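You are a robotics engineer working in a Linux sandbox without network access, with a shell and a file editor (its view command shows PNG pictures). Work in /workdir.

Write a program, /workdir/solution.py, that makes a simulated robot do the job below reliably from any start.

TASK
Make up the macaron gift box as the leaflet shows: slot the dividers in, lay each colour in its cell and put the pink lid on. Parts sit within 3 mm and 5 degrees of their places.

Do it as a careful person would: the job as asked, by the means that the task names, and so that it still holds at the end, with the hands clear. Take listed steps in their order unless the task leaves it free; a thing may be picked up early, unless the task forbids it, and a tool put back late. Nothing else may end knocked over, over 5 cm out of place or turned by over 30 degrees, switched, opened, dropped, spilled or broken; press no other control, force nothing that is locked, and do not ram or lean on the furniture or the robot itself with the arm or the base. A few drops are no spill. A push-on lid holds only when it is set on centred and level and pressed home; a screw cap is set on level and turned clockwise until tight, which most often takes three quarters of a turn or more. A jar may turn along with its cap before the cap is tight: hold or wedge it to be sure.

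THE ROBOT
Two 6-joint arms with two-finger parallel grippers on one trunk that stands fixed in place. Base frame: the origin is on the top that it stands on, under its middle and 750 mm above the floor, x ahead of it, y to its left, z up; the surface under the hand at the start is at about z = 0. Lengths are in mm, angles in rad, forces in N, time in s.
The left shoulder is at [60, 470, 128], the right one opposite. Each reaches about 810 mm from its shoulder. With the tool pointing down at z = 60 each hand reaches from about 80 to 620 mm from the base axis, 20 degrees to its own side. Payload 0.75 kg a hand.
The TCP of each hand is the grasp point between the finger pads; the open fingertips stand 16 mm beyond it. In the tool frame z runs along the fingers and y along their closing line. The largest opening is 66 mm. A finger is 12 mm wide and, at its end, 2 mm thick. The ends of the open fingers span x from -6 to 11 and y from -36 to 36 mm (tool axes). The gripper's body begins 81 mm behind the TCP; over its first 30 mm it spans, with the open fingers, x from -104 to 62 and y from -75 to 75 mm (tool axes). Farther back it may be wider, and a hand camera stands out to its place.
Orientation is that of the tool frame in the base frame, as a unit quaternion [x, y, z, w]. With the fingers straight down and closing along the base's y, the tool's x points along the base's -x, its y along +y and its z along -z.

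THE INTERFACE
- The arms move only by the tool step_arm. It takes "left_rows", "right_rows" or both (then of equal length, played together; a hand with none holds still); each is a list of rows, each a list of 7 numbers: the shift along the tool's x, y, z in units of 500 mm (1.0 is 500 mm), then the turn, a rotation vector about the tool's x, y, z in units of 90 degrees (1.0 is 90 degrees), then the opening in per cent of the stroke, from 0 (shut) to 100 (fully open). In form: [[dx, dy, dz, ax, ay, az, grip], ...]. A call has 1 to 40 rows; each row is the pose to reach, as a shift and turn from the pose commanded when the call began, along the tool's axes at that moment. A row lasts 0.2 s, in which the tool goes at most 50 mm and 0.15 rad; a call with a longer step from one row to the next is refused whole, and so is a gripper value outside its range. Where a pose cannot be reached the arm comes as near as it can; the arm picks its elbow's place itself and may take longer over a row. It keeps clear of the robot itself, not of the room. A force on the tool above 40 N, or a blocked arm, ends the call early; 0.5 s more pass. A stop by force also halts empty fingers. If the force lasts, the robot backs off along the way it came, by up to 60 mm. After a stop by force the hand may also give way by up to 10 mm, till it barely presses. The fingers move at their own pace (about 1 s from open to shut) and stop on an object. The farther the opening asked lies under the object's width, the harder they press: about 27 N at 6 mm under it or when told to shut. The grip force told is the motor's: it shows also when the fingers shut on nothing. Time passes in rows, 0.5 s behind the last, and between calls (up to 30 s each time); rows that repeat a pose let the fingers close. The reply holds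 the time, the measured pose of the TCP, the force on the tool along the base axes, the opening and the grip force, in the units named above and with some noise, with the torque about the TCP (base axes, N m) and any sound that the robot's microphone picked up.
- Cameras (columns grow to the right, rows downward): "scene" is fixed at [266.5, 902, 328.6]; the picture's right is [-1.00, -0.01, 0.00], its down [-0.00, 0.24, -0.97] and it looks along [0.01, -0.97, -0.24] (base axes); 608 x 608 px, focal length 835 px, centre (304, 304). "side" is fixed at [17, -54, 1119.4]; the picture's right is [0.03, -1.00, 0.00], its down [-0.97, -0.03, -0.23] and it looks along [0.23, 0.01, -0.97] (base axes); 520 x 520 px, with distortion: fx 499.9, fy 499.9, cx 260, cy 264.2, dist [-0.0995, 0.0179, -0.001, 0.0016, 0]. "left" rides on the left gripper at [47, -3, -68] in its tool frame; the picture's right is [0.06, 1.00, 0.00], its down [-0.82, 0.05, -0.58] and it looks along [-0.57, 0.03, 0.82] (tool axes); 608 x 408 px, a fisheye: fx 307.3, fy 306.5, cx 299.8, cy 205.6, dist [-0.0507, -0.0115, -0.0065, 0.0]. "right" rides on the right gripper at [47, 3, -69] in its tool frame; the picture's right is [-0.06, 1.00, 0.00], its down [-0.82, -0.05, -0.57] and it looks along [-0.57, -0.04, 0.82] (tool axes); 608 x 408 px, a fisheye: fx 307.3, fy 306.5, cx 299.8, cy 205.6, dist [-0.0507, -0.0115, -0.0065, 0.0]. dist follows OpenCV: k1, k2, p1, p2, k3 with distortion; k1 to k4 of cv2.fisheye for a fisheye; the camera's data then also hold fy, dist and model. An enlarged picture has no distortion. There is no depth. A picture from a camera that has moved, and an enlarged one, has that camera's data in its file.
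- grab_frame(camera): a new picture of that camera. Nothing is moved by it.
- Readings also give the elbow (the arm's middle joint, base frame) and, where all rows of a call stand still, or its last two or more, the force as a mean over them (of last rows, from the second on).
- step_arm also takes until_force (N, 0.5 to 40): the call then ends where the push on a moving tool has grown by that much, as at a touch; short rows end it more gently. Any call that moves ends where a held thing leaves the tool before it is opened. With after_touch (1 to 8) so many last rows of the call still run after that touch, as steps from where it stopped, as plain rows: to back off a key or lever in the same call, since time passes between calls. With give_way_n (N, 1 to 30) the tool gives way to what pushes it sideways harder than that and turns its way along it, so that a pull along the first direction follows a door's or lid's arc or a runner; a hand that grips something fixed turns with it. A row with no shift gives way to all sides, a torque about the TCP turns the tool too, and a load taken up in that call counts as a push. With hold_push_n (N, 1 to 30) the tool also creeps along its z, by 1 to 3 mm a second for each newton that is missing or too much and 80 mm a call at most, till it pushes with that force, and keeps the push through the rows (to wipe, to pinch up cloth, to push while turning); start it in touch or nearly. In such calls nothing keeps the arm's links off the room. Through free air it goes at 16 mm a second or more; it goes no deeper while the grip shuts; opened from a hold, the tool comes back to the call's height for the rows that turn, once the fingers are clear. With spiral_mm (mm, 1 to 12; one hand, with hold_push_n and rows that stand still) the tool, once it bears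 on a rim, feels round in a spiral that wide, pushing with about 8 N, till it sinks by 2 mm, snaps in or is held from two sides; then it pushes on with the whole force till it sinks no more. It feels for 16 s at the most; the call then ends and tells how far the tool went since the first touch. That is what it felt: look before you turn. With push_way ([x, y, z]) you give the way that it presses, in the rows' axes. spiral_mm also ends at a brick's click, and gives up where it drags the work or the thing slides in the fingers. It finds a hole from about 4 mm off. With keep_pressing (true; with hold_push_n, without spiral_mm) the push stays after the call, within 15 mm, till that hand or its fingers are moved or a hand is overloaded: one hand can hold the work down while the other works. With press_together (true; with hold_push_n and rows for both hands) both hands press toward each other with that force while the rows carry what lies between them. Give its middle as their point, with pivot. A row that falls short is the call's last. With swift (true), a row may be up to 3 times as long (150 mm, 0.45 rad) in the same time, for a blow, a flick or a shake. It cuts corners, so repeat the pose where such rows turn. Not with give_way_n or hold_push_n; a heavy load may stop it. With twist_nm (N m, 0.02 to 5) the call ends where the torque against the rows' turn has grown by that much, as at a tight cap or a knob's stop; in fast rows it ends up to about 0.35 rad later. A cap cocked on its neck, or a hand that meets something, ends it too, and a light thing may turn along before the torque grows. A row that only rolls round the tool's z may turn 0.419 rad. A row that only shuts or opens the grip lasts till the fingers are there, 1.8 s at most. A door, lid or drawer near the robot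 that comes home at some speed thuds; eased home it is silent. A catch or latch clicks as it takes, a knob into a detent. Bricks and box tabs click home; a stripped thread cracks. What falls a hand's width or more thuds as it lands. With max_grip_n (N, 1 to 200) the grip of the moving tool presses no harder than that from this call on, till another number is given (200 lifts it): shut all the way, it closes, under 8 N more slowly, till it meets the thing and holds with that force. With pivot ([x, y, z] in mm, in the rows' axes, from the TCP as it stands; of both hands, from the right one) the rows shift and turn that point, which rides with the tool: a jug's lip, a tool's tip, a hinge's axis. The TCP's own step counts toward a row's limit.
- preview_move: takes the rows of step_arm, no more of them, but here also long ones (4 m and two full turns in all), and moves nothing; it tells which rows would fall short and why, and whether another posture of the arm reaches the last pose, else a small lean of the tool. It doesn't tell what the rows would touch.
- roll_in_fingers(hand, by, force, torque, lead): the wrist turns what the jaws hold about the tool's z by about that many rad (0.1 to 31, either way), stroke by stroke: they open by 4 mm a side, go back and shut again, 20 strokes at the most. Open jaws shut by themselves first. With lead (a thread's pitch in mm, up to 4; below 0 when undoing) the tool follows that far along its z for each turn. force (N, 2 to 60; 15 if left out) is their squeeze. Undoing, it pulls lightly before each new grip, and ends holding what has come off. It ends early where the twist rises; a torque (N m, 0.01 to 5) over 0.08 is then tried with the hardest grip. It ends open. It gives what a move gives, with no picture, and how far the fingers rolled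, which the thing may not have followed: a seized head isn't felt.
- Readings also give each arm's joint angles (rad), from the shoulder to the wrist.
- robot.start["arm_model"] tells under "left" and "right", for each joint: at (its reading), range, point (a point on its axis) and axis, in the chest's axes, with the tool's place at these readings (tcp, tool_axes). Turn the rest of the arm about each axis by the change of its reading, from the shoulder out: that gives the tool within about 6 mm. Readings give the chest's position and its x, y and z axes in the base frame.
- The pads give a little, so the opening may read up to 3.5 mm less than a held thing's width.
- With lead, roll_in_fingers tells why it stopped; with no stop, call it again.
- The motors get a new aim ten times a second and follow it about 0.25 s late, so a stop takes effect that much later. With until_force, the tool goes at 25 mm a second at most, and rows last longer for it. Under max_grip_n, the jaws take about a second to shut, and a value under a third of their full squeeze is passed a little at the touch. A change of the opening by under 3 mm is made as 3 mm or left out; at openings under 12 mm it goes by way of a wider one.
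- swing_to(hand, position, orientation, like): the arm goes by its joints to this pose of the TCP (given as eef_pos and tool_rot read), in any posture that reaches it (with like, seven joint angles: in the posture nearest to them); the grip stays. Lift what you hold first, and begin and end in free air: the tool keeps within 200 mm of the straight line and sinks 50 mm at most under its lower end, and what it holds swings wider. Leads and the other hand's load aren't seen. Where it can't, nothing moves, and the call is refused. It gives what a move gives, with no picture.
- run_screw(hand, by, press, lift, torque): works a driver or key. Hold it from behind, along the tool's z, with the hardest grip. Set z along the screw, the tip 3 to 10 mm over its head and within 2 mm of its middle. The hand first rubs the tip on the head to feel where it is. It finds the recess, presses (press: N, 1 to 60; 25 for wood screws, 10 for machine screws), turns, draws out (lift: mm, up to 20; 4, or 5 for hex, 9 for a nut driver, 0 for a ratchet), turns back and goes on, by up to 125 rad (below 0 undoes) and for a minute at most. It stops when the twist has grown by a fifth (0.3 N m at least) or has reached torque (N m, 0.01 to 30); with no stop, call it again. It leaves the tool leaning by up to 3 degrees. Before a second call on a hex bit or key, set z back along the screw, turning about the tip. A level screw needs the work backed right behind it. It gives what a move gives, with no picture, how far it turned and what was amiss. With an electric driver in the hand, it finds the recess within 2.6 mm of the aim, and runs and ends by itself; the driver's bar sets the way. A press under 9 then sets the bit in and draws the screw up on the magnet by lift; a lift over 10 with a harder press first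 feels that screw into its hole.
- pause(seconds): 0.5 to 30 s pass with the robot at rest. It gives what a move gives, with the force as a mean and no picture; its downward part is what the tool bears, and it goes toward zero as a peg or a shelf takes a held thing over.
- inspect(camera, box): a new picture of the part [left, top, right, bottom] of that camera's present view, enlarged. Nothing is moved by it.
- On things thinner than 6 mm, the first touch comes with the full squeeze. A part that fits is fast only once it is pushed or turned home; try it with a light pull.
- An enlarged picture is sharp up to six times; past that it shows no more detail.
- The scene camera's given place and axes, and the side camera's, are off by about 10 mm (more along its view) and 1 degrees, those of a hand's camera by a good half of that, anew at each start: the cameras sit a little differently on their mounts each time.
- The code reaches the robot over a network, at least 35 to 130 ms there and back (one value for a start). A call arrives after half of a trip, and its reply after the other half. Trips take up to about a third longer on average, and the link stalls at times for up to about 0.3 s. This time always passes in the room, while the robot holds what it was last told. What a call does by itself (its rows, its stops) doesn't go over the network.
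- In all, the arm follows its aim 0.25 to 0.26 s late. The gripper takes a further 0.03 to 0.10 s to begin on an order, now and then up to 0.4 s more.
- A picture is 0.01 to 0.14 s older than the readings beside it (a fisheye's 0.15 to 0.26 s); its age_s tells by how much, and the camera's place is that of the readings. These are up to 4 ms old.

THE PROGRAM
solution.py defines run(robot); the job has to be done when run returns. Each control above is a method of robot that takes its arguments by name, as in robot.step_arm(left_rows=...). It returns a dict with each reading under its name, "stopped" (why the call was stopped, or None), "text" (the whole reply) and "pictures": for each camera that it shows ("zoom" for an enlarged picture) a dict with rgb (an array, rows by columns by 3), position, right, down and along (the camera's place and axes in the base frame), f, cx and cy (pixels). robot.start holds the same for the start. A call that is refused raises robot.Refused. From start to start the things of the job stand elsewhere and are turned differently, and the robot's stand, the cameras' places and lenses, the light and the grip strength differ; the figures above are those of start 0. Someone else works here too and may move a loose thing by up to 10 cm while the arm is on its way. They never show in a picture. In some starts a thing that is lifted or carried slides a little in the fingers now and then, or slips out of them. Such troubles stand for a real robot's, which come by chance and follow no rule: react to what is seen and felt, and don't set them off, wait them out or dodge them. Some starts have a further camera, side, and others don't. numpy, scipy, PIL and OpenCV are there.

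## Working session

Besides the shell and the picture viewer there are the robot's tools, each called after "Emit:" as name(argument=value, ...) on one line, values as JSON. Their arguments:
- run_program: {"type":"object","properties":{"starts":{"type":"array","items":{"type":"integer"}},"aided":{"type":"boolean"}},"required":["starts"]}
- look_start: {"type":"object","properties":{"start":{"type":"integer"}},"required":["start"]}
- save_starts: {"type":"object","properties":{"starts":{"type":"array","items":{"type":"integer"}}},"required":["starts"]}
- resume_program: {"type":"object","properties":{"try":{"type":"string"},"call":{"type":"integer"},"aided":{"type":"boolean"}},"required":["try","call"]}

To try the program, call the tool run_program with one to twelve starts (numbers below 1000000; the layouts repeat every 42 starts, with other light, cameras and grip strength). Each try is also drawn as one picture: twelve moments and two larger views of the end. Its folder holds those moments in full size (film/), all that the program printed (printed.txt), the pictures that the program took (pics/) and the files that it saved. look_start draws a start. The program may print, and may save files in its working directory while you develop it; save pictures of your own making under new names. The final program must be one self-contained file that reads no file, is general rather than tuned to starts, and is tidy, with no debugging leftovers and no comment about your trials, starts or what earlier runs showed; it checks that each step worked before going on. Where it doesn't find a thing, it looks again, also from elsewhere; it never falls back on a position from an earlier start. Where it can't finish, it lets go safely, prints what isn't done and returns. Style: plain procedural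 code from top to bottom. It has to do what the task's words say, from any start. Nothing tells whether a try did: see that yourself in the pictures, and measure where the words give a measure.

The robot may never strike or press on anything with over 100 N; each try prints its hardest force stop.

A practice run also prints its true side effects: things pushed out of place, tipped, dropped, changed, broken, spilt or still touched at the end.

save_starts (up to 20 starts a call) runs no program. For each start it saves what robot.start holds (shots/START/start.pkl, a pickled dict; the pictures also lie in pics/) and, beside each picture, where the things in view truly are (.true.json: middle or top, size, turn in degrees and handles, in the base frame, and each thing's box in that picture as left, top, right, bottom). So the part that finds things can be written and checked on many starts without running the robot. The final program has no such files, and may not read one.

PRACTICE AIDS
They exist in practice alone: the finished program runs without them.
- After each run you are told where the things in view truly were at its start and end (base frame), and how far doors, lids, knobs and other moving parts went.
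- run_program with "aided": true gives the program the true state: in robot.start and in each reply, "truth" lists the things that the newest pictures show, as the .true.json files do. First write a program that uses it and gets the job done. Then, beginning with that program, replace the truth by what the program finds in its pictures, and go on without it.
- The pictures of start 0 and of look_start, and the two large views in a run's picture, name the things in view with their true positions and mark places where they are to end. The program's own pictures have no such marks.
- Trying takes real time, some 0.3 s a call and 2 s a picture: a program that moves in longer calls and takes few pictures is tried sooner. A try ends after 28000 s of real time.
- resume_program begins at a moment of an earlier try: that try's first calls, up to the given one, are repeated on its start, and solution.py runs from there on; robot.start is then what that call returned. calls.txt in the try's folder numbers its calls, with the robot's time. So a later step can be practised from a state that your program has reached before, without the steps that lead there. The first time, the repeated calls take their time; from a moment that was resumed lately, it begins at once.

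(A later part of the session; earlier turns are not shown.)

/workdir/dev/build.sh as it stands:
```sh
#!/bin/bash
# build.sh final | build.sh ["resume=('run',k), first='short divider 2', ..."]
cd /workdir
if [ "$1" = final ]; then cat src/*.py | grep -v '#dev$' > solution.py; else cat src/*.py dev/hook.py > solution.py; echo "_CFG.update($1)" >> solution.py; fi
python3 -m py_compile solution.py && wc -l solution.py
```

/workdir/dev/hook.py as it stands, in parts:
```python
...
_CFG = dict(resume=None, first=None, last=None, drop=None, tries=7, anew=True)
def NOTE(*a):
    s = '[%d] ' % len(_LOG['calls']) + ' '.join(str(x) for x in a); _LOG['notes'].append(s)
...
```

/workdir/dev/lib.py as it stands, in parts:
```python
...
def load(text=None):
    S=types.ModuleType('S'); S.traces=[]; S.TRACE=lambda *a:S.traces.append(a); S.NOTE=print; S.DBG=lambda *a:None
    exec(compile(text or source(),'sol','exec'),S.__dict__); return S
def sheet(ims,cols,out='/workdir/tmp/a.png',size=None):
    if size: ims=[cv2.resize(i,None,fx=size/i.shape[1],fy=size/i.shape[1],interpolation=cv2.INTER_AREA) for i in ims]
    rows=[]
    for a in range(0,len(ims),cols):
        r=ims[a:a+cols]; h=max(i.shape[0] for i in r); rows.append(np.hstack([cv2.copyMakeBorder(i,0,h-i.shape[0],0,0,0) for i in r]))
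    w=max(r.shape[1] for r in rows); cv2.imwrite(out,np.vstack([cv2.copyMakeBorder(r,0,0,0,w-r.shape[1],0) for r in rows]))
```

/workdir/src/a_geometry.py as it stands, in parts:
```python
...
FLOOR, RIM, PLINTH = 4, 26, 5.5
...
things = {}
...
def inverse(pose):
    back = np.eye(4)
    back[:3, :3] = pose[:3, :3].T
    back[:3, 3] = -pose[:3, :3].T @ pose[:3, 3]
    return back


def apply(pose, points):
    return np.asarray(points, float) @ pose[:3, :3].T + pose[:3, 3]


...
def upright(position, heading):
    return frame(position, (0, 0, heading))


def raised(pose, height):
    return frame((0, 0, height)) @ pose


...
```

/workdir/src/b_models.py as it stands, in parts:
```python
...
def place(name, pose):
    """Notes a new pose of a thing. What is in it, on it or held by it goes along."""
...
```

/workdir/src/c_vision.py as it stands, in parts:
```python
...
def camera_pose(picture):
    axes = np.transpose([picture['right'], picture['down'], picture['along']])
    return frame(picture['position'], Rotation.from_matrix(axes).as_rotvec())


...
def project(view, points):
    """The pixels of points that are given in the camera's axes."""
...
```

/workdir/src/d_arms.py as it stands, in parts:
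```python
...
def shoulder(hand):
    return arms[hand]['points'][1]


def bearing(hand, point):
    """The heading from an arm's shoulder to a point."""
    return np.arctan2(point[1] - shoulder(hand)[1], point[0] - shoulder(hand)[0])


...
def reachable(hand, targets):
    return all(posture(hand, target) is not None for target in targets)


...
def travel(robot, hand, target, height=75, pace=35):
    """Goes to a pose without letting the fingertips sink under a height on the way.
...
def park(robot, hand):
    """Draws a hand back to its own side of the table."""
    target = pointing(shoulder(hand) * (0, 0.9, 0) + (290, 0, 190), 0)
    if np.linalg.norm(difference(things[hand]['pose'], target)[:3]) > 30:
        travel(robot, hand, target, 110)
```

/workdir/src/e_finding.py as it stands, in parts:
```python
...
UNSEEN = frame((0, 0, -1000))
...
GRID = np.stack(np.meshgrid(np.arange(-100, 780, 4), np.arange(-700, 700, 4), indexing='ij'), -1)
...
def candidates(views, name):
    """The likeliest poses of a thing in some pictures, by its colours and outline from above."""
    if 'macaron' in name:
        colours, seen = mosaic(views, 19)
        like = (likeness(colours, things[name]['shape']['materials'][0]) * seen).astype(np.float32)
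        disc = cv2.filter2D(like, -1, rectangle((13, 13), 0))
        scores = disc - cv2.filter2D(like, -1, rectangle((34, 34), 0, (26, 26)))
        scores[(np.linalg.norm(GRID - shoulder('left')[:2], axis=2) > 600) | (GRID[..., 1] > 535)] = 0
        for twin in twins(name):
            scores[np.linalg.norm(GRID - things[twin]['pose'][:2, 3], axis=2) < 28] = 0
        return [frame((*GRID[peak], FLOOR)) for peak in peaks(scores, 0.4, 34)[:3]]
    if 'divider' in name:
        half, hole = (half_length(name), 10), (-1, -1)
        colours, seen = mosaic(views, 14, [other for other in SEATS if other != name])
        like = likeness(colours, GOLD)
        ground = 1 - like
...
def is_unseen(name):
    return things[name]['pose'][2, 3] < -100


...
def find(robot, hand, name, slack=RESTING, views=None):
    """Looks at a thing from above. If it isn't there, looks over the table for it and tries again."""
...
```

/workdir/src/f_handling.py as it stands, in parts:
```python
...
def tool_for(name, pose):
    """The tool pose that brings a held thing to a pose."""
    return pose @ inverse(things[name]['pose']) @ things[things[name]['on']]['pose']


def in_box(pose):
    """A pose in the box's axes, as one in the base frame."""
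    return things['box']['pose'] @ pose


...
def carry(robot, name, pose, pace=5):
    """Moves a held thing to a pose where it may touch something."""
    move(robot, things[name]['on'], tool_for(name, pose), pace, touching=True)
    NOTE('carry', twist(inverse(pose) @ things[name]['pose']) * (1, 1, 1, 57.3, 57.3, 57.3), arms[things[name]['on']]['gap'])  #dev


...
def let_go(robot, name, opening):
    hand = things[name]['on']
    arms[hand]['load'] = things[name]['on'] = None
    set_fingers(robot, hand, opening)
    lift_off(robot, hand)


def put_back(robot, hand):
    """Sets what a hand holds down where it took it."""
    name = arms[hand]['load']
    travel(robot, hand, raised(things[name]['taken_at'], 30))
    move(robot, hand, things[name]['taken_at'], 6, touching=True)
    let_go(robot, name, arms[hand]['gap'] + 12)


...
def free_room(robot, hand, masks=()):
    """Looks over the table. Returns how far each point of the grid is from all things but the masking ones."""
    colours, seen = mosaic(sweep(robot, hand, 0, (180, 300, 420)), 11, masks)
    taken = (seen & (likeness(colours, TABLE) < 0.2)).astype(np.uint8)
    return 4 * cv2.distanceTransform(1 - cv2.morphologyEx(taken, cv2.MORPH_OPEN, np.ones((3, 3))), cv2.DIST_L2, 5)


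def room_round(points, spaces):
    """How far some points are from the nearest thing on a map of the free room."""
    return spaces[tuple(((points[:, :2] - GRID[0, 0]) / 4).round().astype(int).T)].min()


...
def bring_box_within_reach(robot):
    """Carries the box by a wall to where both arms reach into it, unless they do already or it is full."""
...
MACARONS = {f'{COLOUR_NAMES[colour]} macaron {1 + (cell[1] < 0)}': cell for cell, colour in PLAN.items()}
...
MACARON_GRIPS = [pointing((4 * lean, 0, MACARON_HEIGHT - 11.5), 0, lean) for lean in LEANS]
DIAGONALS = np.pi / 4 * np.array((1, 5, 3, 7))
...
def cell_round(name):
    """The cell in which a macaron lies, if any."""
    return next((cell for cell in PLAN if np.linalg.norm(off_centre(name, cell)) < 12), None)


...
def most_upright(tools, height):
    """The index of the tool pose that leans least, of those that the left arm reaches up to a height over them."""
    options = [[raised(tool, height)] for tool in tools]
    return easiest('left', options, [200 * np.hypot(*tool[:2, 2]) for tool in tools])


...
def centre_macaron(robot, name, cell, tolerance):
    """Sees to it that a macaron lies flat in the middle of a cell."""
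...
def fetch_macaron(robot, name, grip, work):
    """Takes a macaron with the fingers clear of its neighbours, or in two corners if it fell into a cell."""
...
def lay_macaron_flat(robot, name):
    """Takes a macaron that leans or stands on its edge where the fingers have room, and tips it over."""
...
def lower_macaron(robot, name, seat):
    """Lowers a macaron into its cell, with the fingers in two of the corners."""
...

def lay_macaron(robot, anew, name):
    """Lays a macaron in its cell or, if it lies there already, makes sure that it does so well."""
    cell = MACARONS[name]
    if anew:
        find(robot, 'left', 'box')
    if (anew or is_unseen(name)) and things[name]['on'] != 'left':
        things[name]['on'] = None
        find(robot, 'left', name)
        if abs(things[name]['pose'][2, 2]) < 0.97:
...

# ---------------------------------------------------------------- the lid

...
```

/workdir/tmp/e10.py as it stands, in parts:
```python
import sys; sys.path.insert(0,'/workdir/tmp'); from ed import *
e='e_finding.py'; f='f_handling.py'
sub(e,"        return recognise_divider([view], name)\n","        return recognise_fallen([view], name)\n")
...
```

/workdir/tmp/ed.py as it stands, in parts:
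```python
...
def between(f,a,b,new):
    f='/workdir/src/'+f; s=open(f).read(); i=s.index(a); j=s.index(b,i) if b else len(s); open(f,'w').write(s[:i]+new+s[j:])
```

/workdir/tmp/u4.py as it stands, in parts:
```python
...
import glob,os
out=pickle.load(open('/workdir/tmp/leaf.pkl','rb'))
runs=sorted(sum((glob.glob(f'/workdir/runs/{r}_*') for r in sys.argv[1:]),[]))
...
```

View /workdir/tmp/a.png

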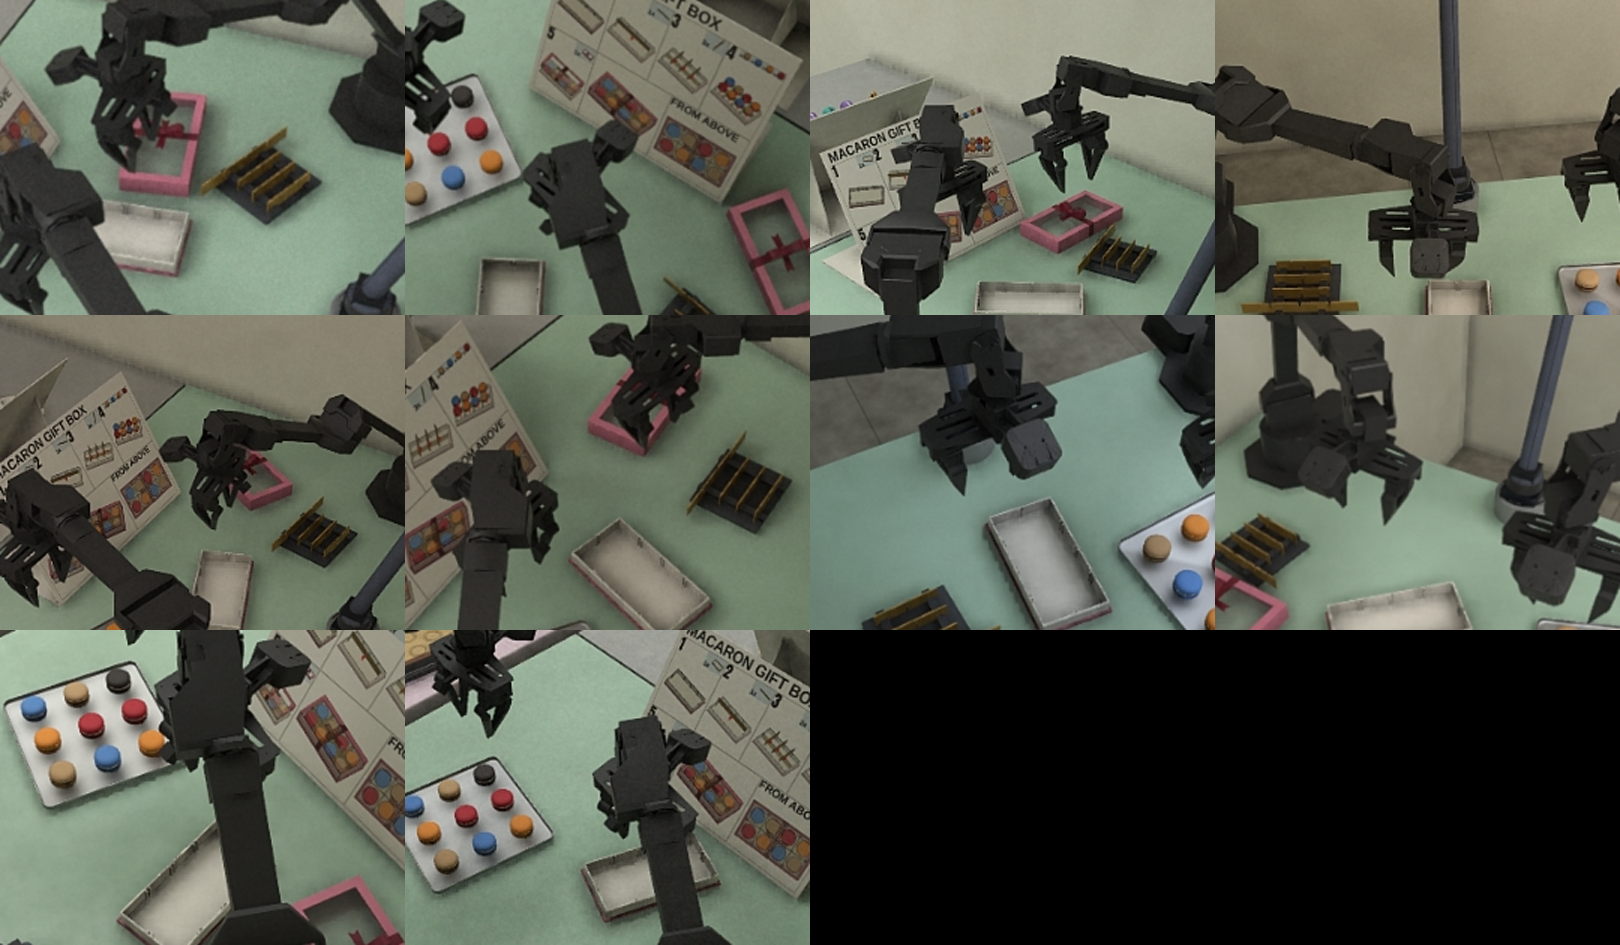

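```bash
cd /workdir && python3 - <<'E'
import sys; sys.path.insert(0,'/workdir/tmp'); from r3 import *
import glob,json
S=load(); leaf=pickle.load(open('tmp/leaf.pkl','rb')); ims=[]
for n in range(32,42):
    lf=leaf.get(n,(540,0,0)); T=S.upright(lf[:2]+(0,),lf[2]); best=None
    yy,zz=np.meshgrid(np.linspace(20,-230,375),np.linspace(130,-10,210)); P=S.apply(T,np.c_[.505*zz.ravel(),yy.ravel(),zz.ravel()])
    for f in sorted(glob.glob(f'runs/037_start{n}/pics/0*_right.json'))[1:6]:
        v=json.load(open(f)); v['rgb']=cv2.imread(f[:-4]+'png')
        if 'f' not in v: v['f']=v['fx']
        pose=S.camera_pose(v); px=S.project(v,S.apply(S.inverse(pose),P)); im=cv2.remap(v['rgb'],px.reshape(210,375,2).astype(np.float32),None,cv2.INTER_CUBIC)
        score=(im.max(2)>70).mean()-np.linalg.norm(pose[:3,3]-P.mean(0))/3000
        if best is None or score>best[0]: best=(score,im)
    im=best[1]; cv2.putText(im,str(n),(3,16),0,.6,(0,255,255),2); ims.append(im)
sheet(ims,4)
E
```

```text
(no output)
```

View /workdir/tmp/a.png

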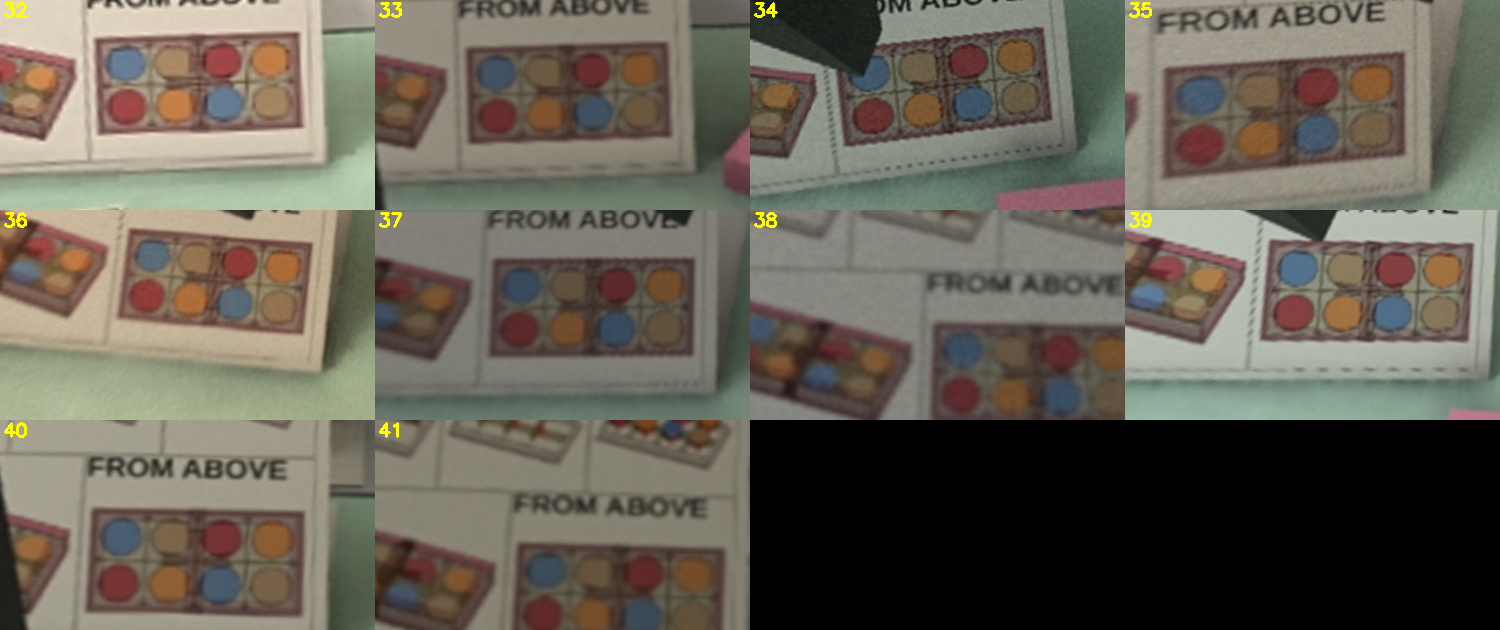

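```bash
cd /workdir && cp -r src old/src_040 && python3 - <<'E'
import sys; sys.path.insert(0,'tmp'); from ed import *
sub('e_finding.py',"axis=2) > 600) | (GRID","axis=2) > 630) | (GRID")
between('f_handling.py',"def lay_macaron(robot","# ---------------------------------------------------------------- the lid",'''def plan_macaron(name, seats):
    """One of some seats for a macaron, and the most upright grip that reaches both the macaron and that seat."""
    position = things[name]['pose'][:3, 3]
    above = raised(upright(position, bearing('left', position)), 75)
    plans = [(seat, grip) for grip in MACARON_GRIPS if reachable('left', [above @ grip]) for seat in seats]
    return plans[most_upright([in_box(seat) @ grip for seat, grip in plans], 95)]


def lay_macaron(robot, anew, name):
    """Lays a macaron in its cell or, if it lies there already, makes sure that it does so well."""
    cell, thing = MACARONS[name], things[name]
    if anew:
        find(robot, 'left', 'box')
    if (anew or is_unseen(name)) and thing['on'] != 'left':
        thing['on'] = None
        find(robot, 'left', name)
        if abs(thing['pose'][2, 2]) < 0.97:
            lay_macaron_flat(robot, name)
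    bring_box_within_reach(robot)
    park(robot, 'right')
    seats = [upright(cell + (FLOOR,), heading) for heading in DIAGONALS]
    tools = [tool_for(name, in_box(seat)) for seat in seats] if thing['on'] == 'left' else []
    if any(reachable('left', [raised(tool, 75)]) for tool in tools):
        lower_macaron(robot, name, seats[most_upright(tools, 75)])
    else:
        if thing['on'] == 'left':
            put_back(robot, 'left')
        seat, grip = plan_macaron(name, seats)
        work = raised(in_box(seat) @ grip, 66)
        NOTE('lean', name, round(np.hypot(*grip[:2, 2]), 2), np.linalg.norm((in_box(seat)[:3, 3] - shoulder('left'))[:2]).round())  #dev
        if cell_round(name) == cell:
            travel(robot, 'left', work)
        else:
            fetch_macaron(robot, name, grip, work)
            lower_macaron(robot, name, seat)
    thing['on'] = 'box'
    centre_macaron(robot, name, cell, 2.6 if anew else 1.9)


''')
E
cat >> dev/hook.py <<'E'
_lay, _STRAYED = lay_macaron, set()
def lay_macaron(robot, anew, name):
    if name in _CFG.get('stray', ()) and name not in _STRAYED:
        _STRAYED.add(name); park(robot, 'right'); spaces = free_room(robot, 'left'); R = _CFG['stray'][name]
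        spots = [upright(shoulder('left') * (1, 1, 0) + (R * np.cos(a), R * np.sin(a), 0), a) for a in np.radians(np.arange(-80, -50, 1))]
        spot = max(spots, key=lambda p: min(45, room_round(p[None, :3, 3], spaces)) - p[0, 3] / 100)
        fetch_macaron(robot, name, MACARON_GRIPS[3], raised(spot @ MACARON_GRIPS[3], 60))
        travel(robot, 'left', tool_for(name, raised(spot, 40)), 60); carry(robot, name, raised(spot, 2)); let_go(robot, name, 50)
        NOTE('PRACTICE STRAY', name, spot[:3, 3]); place(name, UNSEEN); raise RuntimeError('practice')
    _lay(robot, anew, name)
E
dev/build.sh "stray={'blue macaron 1':585,'beige macaron 1':600,'red macaron 1':618}, last='red macaron 1'"
```

```text
1968 solution.py
```

Emit:
run_program(starts=[75,77,78])

```text
start 75: the program ran to its end; ended at 705 s after 425 calls; force stops 0; side effects: none; picture: runs/041_start75/film.png
truly, at the start (base frame, mm): gift box middle [186.0, -68.0, 13.0], turned 33.0 degrees; long divider middle [383.0, -340.0, 20.0], turned -97.0 degrees; short divider middle [287.0, -329.0, 20.0], turned -97.0 degrees; short divider middle [319.0, -333.0, 20.0], turned -97.0 degrees; short divider middle [351.0, -336.0, 20.0], turned -97.0 degrees; red macaron middle [370.0, 228.0, 17.0], turned -120.0 degrees; orange macaron middle [396.0, 128.0, 17.0], turned -83.0 degrees; blue macaron middle [344.0, 328.0, 17.0], turned -46.0 degrees; beige macaron middle [270.0, 202.0, 17.0], turned -9.0 degrees; blue macaron middle [333.0, 165.0, 17.0], turned -109.0 degrees; beige macaron middle [407.0, 291.0, 17.0], turned -72.0 degrees; red macaron middle [433.0, 191.0, 17.0], turned -35.0 degrees; orange macaron middle [307.0, 265.0, 17.0], turned 2.0 degrees; gift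 box lid middle [545.0, -385.0, 26.0], turned 55.0 degrees; square tray middle [370.0, 228.0, 6.0], turned -120.0 degrees; black macaron middle [470.0, 254.0, 17.0], turned -120.0 degrees
truly, at the end (base frame, mm): gift box middle [217.0, -5.0, 13.0], turned 0.0 degrees; long divider middle [217.0, -4.0, 16.0], turned 0.0 degrees; short divider middle [167.0, -4.0, 16.0], turned -90.0 degrees; short divider middle [267.0, -5.0, 16.0], turned -90.0 degrees; short divider middle [217.0, -4.0, 16.0], turned -90.0 degrees; red macaron middle [370.0, 228.0, 17.0], turned -120.0 degrees; orange macaron middle [396.0, 128.0, 17.0], turned -83.0 degrees; blue macaron middle [143.0, 21.0, 17.0], turned -36.0 degrees; beige macaron middle [193.0, 21.0, 17.0], turned 46.0 degrees; blue macaron middle [333.0, 165.0, 17.0], turned -109.0 degrees; beige macaron middle [407.0, 291.0, 17.0], turned -72.0 degrees; red macaron middle [243.0, 21.0, 17.0], turned -28.0 degrees; orange macaron middle [307.0, 265.0, 17.0], turned 2.0 degrees; gift box lid middle [545.0, -385.0, 26.0], turned 55.0 degrees; divider rack middle [335.0, -334.0, 8.0], turned -97.0 degrees; square tray middle [370.0, 228.0, 6.0], turned -120.0 degrees
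Trouble: practice.
Trouble: practice.
Trouble: practice.
The gift box is made up.

start 77: the program ran to its end; ended at 738 s after 437 calls; force stops 0; side effects: none; picture: runs/041_start77/film.png
truly, at the start (base frame, mm): gift box middle [311.0, -38.0, 13.0], turned 172.0 degrees; long divider middle [230.0, -296.0, 20.0], turned -96.0 degrees; short divider middle [134.0, -286.0, 20.0], turned -96.0 degrees; short divider middle [166.0, -290.0, 20.0], turned -96.0 degrees; short divider middle [198.0, -293.0, 20.0], turned -96.0 degrees; red macaron middle [312.0, 266.0, 17.0], turned -93.0 degrees; orange macaron middle [381.0, 189.0, 17.0], turned -56.0 degrees; blue macaron middle [244.0, 343.0, 17.0], turned -19.0 degrees; beige macaron middle [235.0, 198.0, 17.0], turned 18.0 degrees; blue macaron middle [308.0, 193.0, 17.0], turned -82.0 degrees; beige macaron middle [317.0, 339.0, 17.0], turned -45.0 degrees; red macaron middle [385.0, 262.0, 17.0], turned -8.0 degrees; orange macaron middle [239.0, 271.0, 17.0], turned 29.0 degrees; gift box lid middle [407.0, -413.0, 26.0], turned -64.0 degrees; square tray middle [312.0, 266.0, 6.0], turned -93.0 degrees; black macaron middle [389.0, 335.0, 17.0], turned -93.0 degrees
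truly, at the end (base frame, mm): gift box middle [219.0, -5.0, 13.0], turned -178.0 degrees; long divider middle [220.0, -5.0, 16.0], turned 2.0 degrees; short divider middle [169.0, -7.0, 16.0], turned -88.0 degrees; short divider middle [269.0, -4.0, 16.0], turned -88.0 degrees; short divider middle [220.0, -6.0, 16.0], turned -88.0 degrees; red macaron middle [312.0, 266.0, 17.0], turned -93.0 degrees; orange macaron middle [381.0, 189.0, 17.0], turned -56.0 degrees; blue macaron middle [144.0, 18.0, 17.0], turned 5.0 degrees; beige macaron middle [194.0, 19.0, 17.0], turned 90.0 degrees; blue macaron middle [308.0, 193.0, 17.0], turned -82.0 degrees; beige macaron middle [316.0, 339.0, 17.0], turned -45.0 degrees; red macaron middle [243.0, 19.0, 17.0], turned -71.0 degrees; orange macaron middle [239.0, 271.0, 17.0], turned 29.0 degrees; gift box lid middle [407.0, -413.0, 26.0], turned -64.0 degrees; black macaron middle [389.0, 335.0, 17.0], turned -93.0 degrees; square tray middle [312.0, 266.0, 6.0], turned -93.0 degrees
Trouble: practice.
Trouble: practice.
Trouble: practice.
Trouble: the fingers did not get down to the red macaron 1.
The gift box is made up.

start 78: the program ran to its end; ended at 732 s after 427 calls; force stops 0; side effects: none; picture: runs/041_start78/film.png
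truly, at the start (base frame, mm): gift box middle [276.0, 19.0, 13.0], turned -67.0 degrees; long divider middle [234.0, -237.0, 20.0], turned -96.0 degrees; short divider middle [139.0, -227.0, 20.0], turned -96.0 degrees; short divider middle [171.0, -230.0, 20.0], turned -96.0 degrees; short divider middle [202.0, -234.0, 20.0], turned -96.0 degrees; red macaron middle [341.0, 316.0, 17.0], turned -110.0 degrees; orange macaron middle [383.0, 222.0, 17.0], turned -73.0 degrees; blue macaron middle [298.0, 410.0, 17.0], turned -36.0 degrees; beige macaron middle [247.0, 273.0, 17.0], turned 1.0 degrees; blue macaron middle [315.0, 248.0, 17.0], turned -99.0 degrees; beige macaron middle [366.0, 385.0, 17.0], turned -62.0 degrees; red macaron middle [409.0, 291.0, 17.0], turned -25.0 degrees; orange macaron middle [272.0, 342.0, 17.0], turned 12.0 degrees; gift box lid middle [419.0, -336.0, 26.0], turned 153.0 degrees; black macaron middle [434.0, 359.0, 17.0], turned -110.0 degrees; square tray middle [341.0, 316.0, 6.0], turned -110.0 degrees
truly, at the end (base frame, mm): gift box middle [227.0, -3.0, 13.0], turned 0.0 degrees; long divider middle [227.0, -3.0, 16.0], turned 0.0 degrees; short divider middle [177.0, -3.0, 16.0], turned -90.0 degrees; short divider middle [277.0, -3.0, 16.0], turned -90.0 degrees; short divider middle [227.0, -3.0, 16.0], turned -90.0 degrees; red macaron middle [252.0, 22.0, 17.0], turned -155.0 degrees; orange macaron middle [384.0, 222.0, 17.0], turned -73.0 degrees; blue macaron middle [298.0, 410.0, 17.0], turned -36.0 degrees; beige macaron middle [203.0, 22.0, 17.0], turned 56.0 degrees; blue macaron middle [152.0, 22.0, 17.0], turned -74.0 degrees; beige macaron middle [366.0, 385.0, 17.0], turned -62.0 degrees; red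 macaron middle [409.0, 291.0, 17.0], turned -25.0 degrees; orange macaron middle [272.0, 342.0, 17.0], turned 12.0 degrees; gift box lid middle [419.0, -336.0, 26.0], turned 153.0 degrees; square tray middle [341.0, 316.0, 6.0], turned -110.0 degrees; black macaron middle [434.0, 359.0, 17.0], turned -110.0 degrees
Trouble: practice.
Trouble: practice.
Trouble: practice.
The gift box is made up.
```

```bash
cd /workdir && for d in runs/041_*; do echo == $(basename $d); grep -E "STRAY|lean |lies|TROUB|no post|cut short|again|take .* mac" $d/notes.txt | grep -v practice | cut -c1-120; done; python3 tmp/t12.py 041
```

```text
== 041_start75
[222] take blue macaron 1 39.9 [-0.03 -0.38  0.46]
[230] PRACTICE STRAY blue macaron 1 [ 161.28 -105.91    0.  ]
[251] lean blue macaron 1 0.1 456.0
[260] take blue macaron 1 40.0 [-0.51  0.29 -2.11]
[274] lies (-75, 25) [0.85 0.57 0.05]
[289] take beige macaron 1 39.9 [1.32 0.21 0.86]
[297] PRACTICE STRAY beige macaron 1 [ 163.89 -120.68    0.  ]
[318] lean beige macaron 1 0.2 466.0
[332] take beige macaron 1 39.4 [-0.13 -0.74  0.55]
[347] lies (-25, 25) [0.06 0.59 0.16]
[362] take red macaron 1 39.9 [ 0.04  1.14 -0.11]
[370] PRACTICE STRAY red macaron 1 [ 167.01 -138.41    0.  ]
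[391] lean red macaron 1 0.3 484.0
[403] take red macaron 1 39.8 [-0.91 -1.65 -0.82]
[422] lies (25, 25) [0.67 1.2  0.24]
== 041_start77
[218] take blue macaron 1 39.8 [2.47 1.05 1.52]
[226] PRACTICE STRAY blue macaron 1 [ 161.68 -106.01    0.  ]
[247] lean blue macaron 1 0.1 460.0
[256] take blue macaron 1 39.7 [-1.06 -1.3  -3.86]
[274] lies (-75, 25) [1.24 0.93 0.13]
[291] take beige macaron 1 40.2 [1.8  0.65 1.69]
[299] PRACTICE STRAY beige macaron 1 [ 164.29 -120.78    0.  ]
[319] lean beige macaron 1 0.2 472.0
[332] take beige macaron 1 39.5 [-0.49 -0.57 -0.97]
[346] lies (-25, 25) [0.85 1.19 0.24]
[361] take red macaron 1 39.4 [0.47 0.26 0.93]
[369] PRACTICE STRAY red macaron 1 [ 167.41 -138.51    0.  ]
[390] lean red macaron 1 0.3 488.0
[396] TROUBLE the fingers did not get down to the red macaron 1 
[404] lean red macaron 1 0.3 488.0
[418] take red macaron 1 39.7 [-0.74  0.13 -1.46]
[434] lies (25, 25) [-1.04 -1.76  0.47]
== 041_start78
[223] take blue macaron 1 39.4 [ 0.57  0.18 -0.7 ]
[231] PRACTICE STRAY blue macaron 1 [ 161.68 -106.11    0.  ]
[251] lean blue macaron 1 0.1 456.0
[262] take blue macaron 1 39.8 [-0.17 -0.53  0.79]
[276] lies (-75, 25) [0.44 0.77 0.08]
[296] take beige macaron 1 39.4 [-0.47 -0.02 -0.86]
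[304] PRACTICE STRAY beige macaron 1 [ 164.29 -120.88    0.  ]
[324] lean beige macaron 1 0.2 468.0
[337] take beige macaron 1 39.8 [-0.62 -0.71  1.18]
[351] lies (-25, 25) [0.27 0.25 0.19]
[367] take red macaron 1 39.8 [-1.46  0.2  -1.4 ]
[375] PRACTICE STRAY red macaron 1 [ 230.44 -124.06    0.  ]
[395] lean red macaron 1 0.3 485.0
[409] take red macaron 1 39.4 [1.13 0.42 2.48]
[424] lies (25, 25) [ 0.23 -0.58  0.17]
041_start75 76
041_start77 [(44, 357, 'left', '', array([383., 258.,  33.]))]
041_start78 87
```

```bash
cd /workdir && cp -r src old/src_041 && dev/build.sh final && awk 'length>120' solution.py | wc -l; grep -nE "NOTE|DBG|TRACE|ERR\b|#dev|open\(|pickle|truth|_tb|imwrite|save|ractice" solution.py; python3 -m pyflakes solution.py 2>&1 | head -3; diff <(cat old/src_032/*.py | grep -v '#dev$') solution.py | grep '^>' | cut -c3-; ls runs | sed 's/.*start//' | sort -n | uniq | tr '\n' ' '
```

```text
1825 solution.py
0
python3.13: No module named pyflakes
        scores[(np.linalg.norm(GRID - shoulder('left')[:2], axis=2) > 630) | (GRID[..., 1] > 535)] = 0
UPRIGHT_REACH, LEANING_REACH = 562, 610


def leeway(box, left_reach):
    return min(left_reach - stretch(box, 'left'), UPRIGHT_REACH - stretch(box, 'right'), nearest - 112)
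    """Free places where both arms reach the box, the best first. The less the left hand has to lean, the better."""
    for x, y, heading in product(range(170, 330, 10), range(-90, 100, 5), np.arange(0, np.pi, np.pi / 18)):
        spare = leeway(pose, LEANING_REACH)
            rated.append((cramp + reach / 2 + max(0, stretch(pose, 'left') - 545) * 0.7 + way, pose))
    if leeway(things['box']['pose'], room['reach']) > 0 or not empty_cells():
    room['reach'] = np.clip(stretch(goal, 'left') + 25, UPRIGHT_REACH, LEANING_REACH)
    require(leeway(things['box']['pose'], room['reach']) > 0, 'the box is still out of reach')
LEANS = (0, 0.1, 0.2, 0.3)
MACARON_GRIPS = [pointing((4 * lean, 0, MACARON_HEIGHT - 11.5), 0, lean) for lean in LEANS]
def most_upright(tools, height):
    """The index of the tool pose that leans least, of those that the left arm reaches up to a height over them."""
    options = [[raised(tool, height)] for tool in tools]
    return easiest('left', options, [200 * np.hypot(*tool[:2, 2]) for tool in tools])


    grips = [pointing(cell + (RIM - 1.5,), heading, lean) for heading in headings for lean in LEANS]
    grip = grips[most_upright([in_box(grip) for grip in grips], 20)]
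def centre_macaron(robot, name, cell, tolerance):
        if np.linalg.norm(off_centre(name, cell)) < tolerance:
def fetch_macaron(robot, name, grip, work):
        centre_macaron(robot, name, cell, 1.9)
    options = [[raised(pose @ grip, 55), pose @ grip, work] for pose in poses]
    take(robot, 'left', name, grip, lambda: look(robot, 'left', name), opening, 3, (36, 43))
def plan_macaron(name, seats):
    """One of some seats for a macaron, and the most upright grip that reaches both the macaron and that seat."""
    position = things[name]['pose'][:3, 3]
    above = raised(upright(position, bearing('left', position)), 75)
    plans = [(seat, grip) for grip in MACARON_GRIPS if reachable('left', [above @ grip]) for seat in seats]
    return plans[most_upright([in_box(seat) @ grip for seat, grip in plans], 95)]


    cell, thing = MACARONS[name], things[name]
    if (anew or is_unseen(name)) and thing['on'] != 'left':
        thing['on'] = None
        if abs(thing['pose'][2, 2]) < 0.97:
    park(robot, 'right')
    tools = [tool_for(name, in_box(seat)) for seat in seats] if thing['on'] == 'left' else []
    if any(reachable('left', [raised(tool, 75)]) for tool in tools):
        lower_macaron(robot, name, seats[most_upright(tools, 75)])
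        if thing['on'] == 'left':
            put_back(robot, 'left')
        seat, grip = plan_macaron(name, seats)
        work = raised(in_box(seat) @ grip, 66)
        if cell_round(name) == cell:
            travel(robot, 'left', work)
        else:
            fetch_macaron(robot, name, grip, work)
            lower_macaron(robot, name, seat)
    thing['on'] = 'box'
    centre_macaron(robot, name, cell, 2.6 if anew else 1.9)
    seen = watch(robot, 'lid', LID_SLACK, 0.4)
        watch(robot, 'lid', LID_SLACK, 0.4)
    room.update(wall=-570, reach=UPRIGHT_REACH, watcher='left', post=None)
0 1 2 3 4 5 6 7 8 9 10 11 12 13 14 15 16 17 18 19 20 21 22 23 24 25 26 27 28 29 30 31 32 33 34 35 36 37 38 39 40 41 42 43 44 45 47 48 49 50 51 52 53 54 55 56 57 58 59 60 61 62 63 64 65 66 67 69 70 71 72 73 74 75 76 77 78 79 80 84 85 86 87 88 89 90 91 92 93 94 97 103 
```

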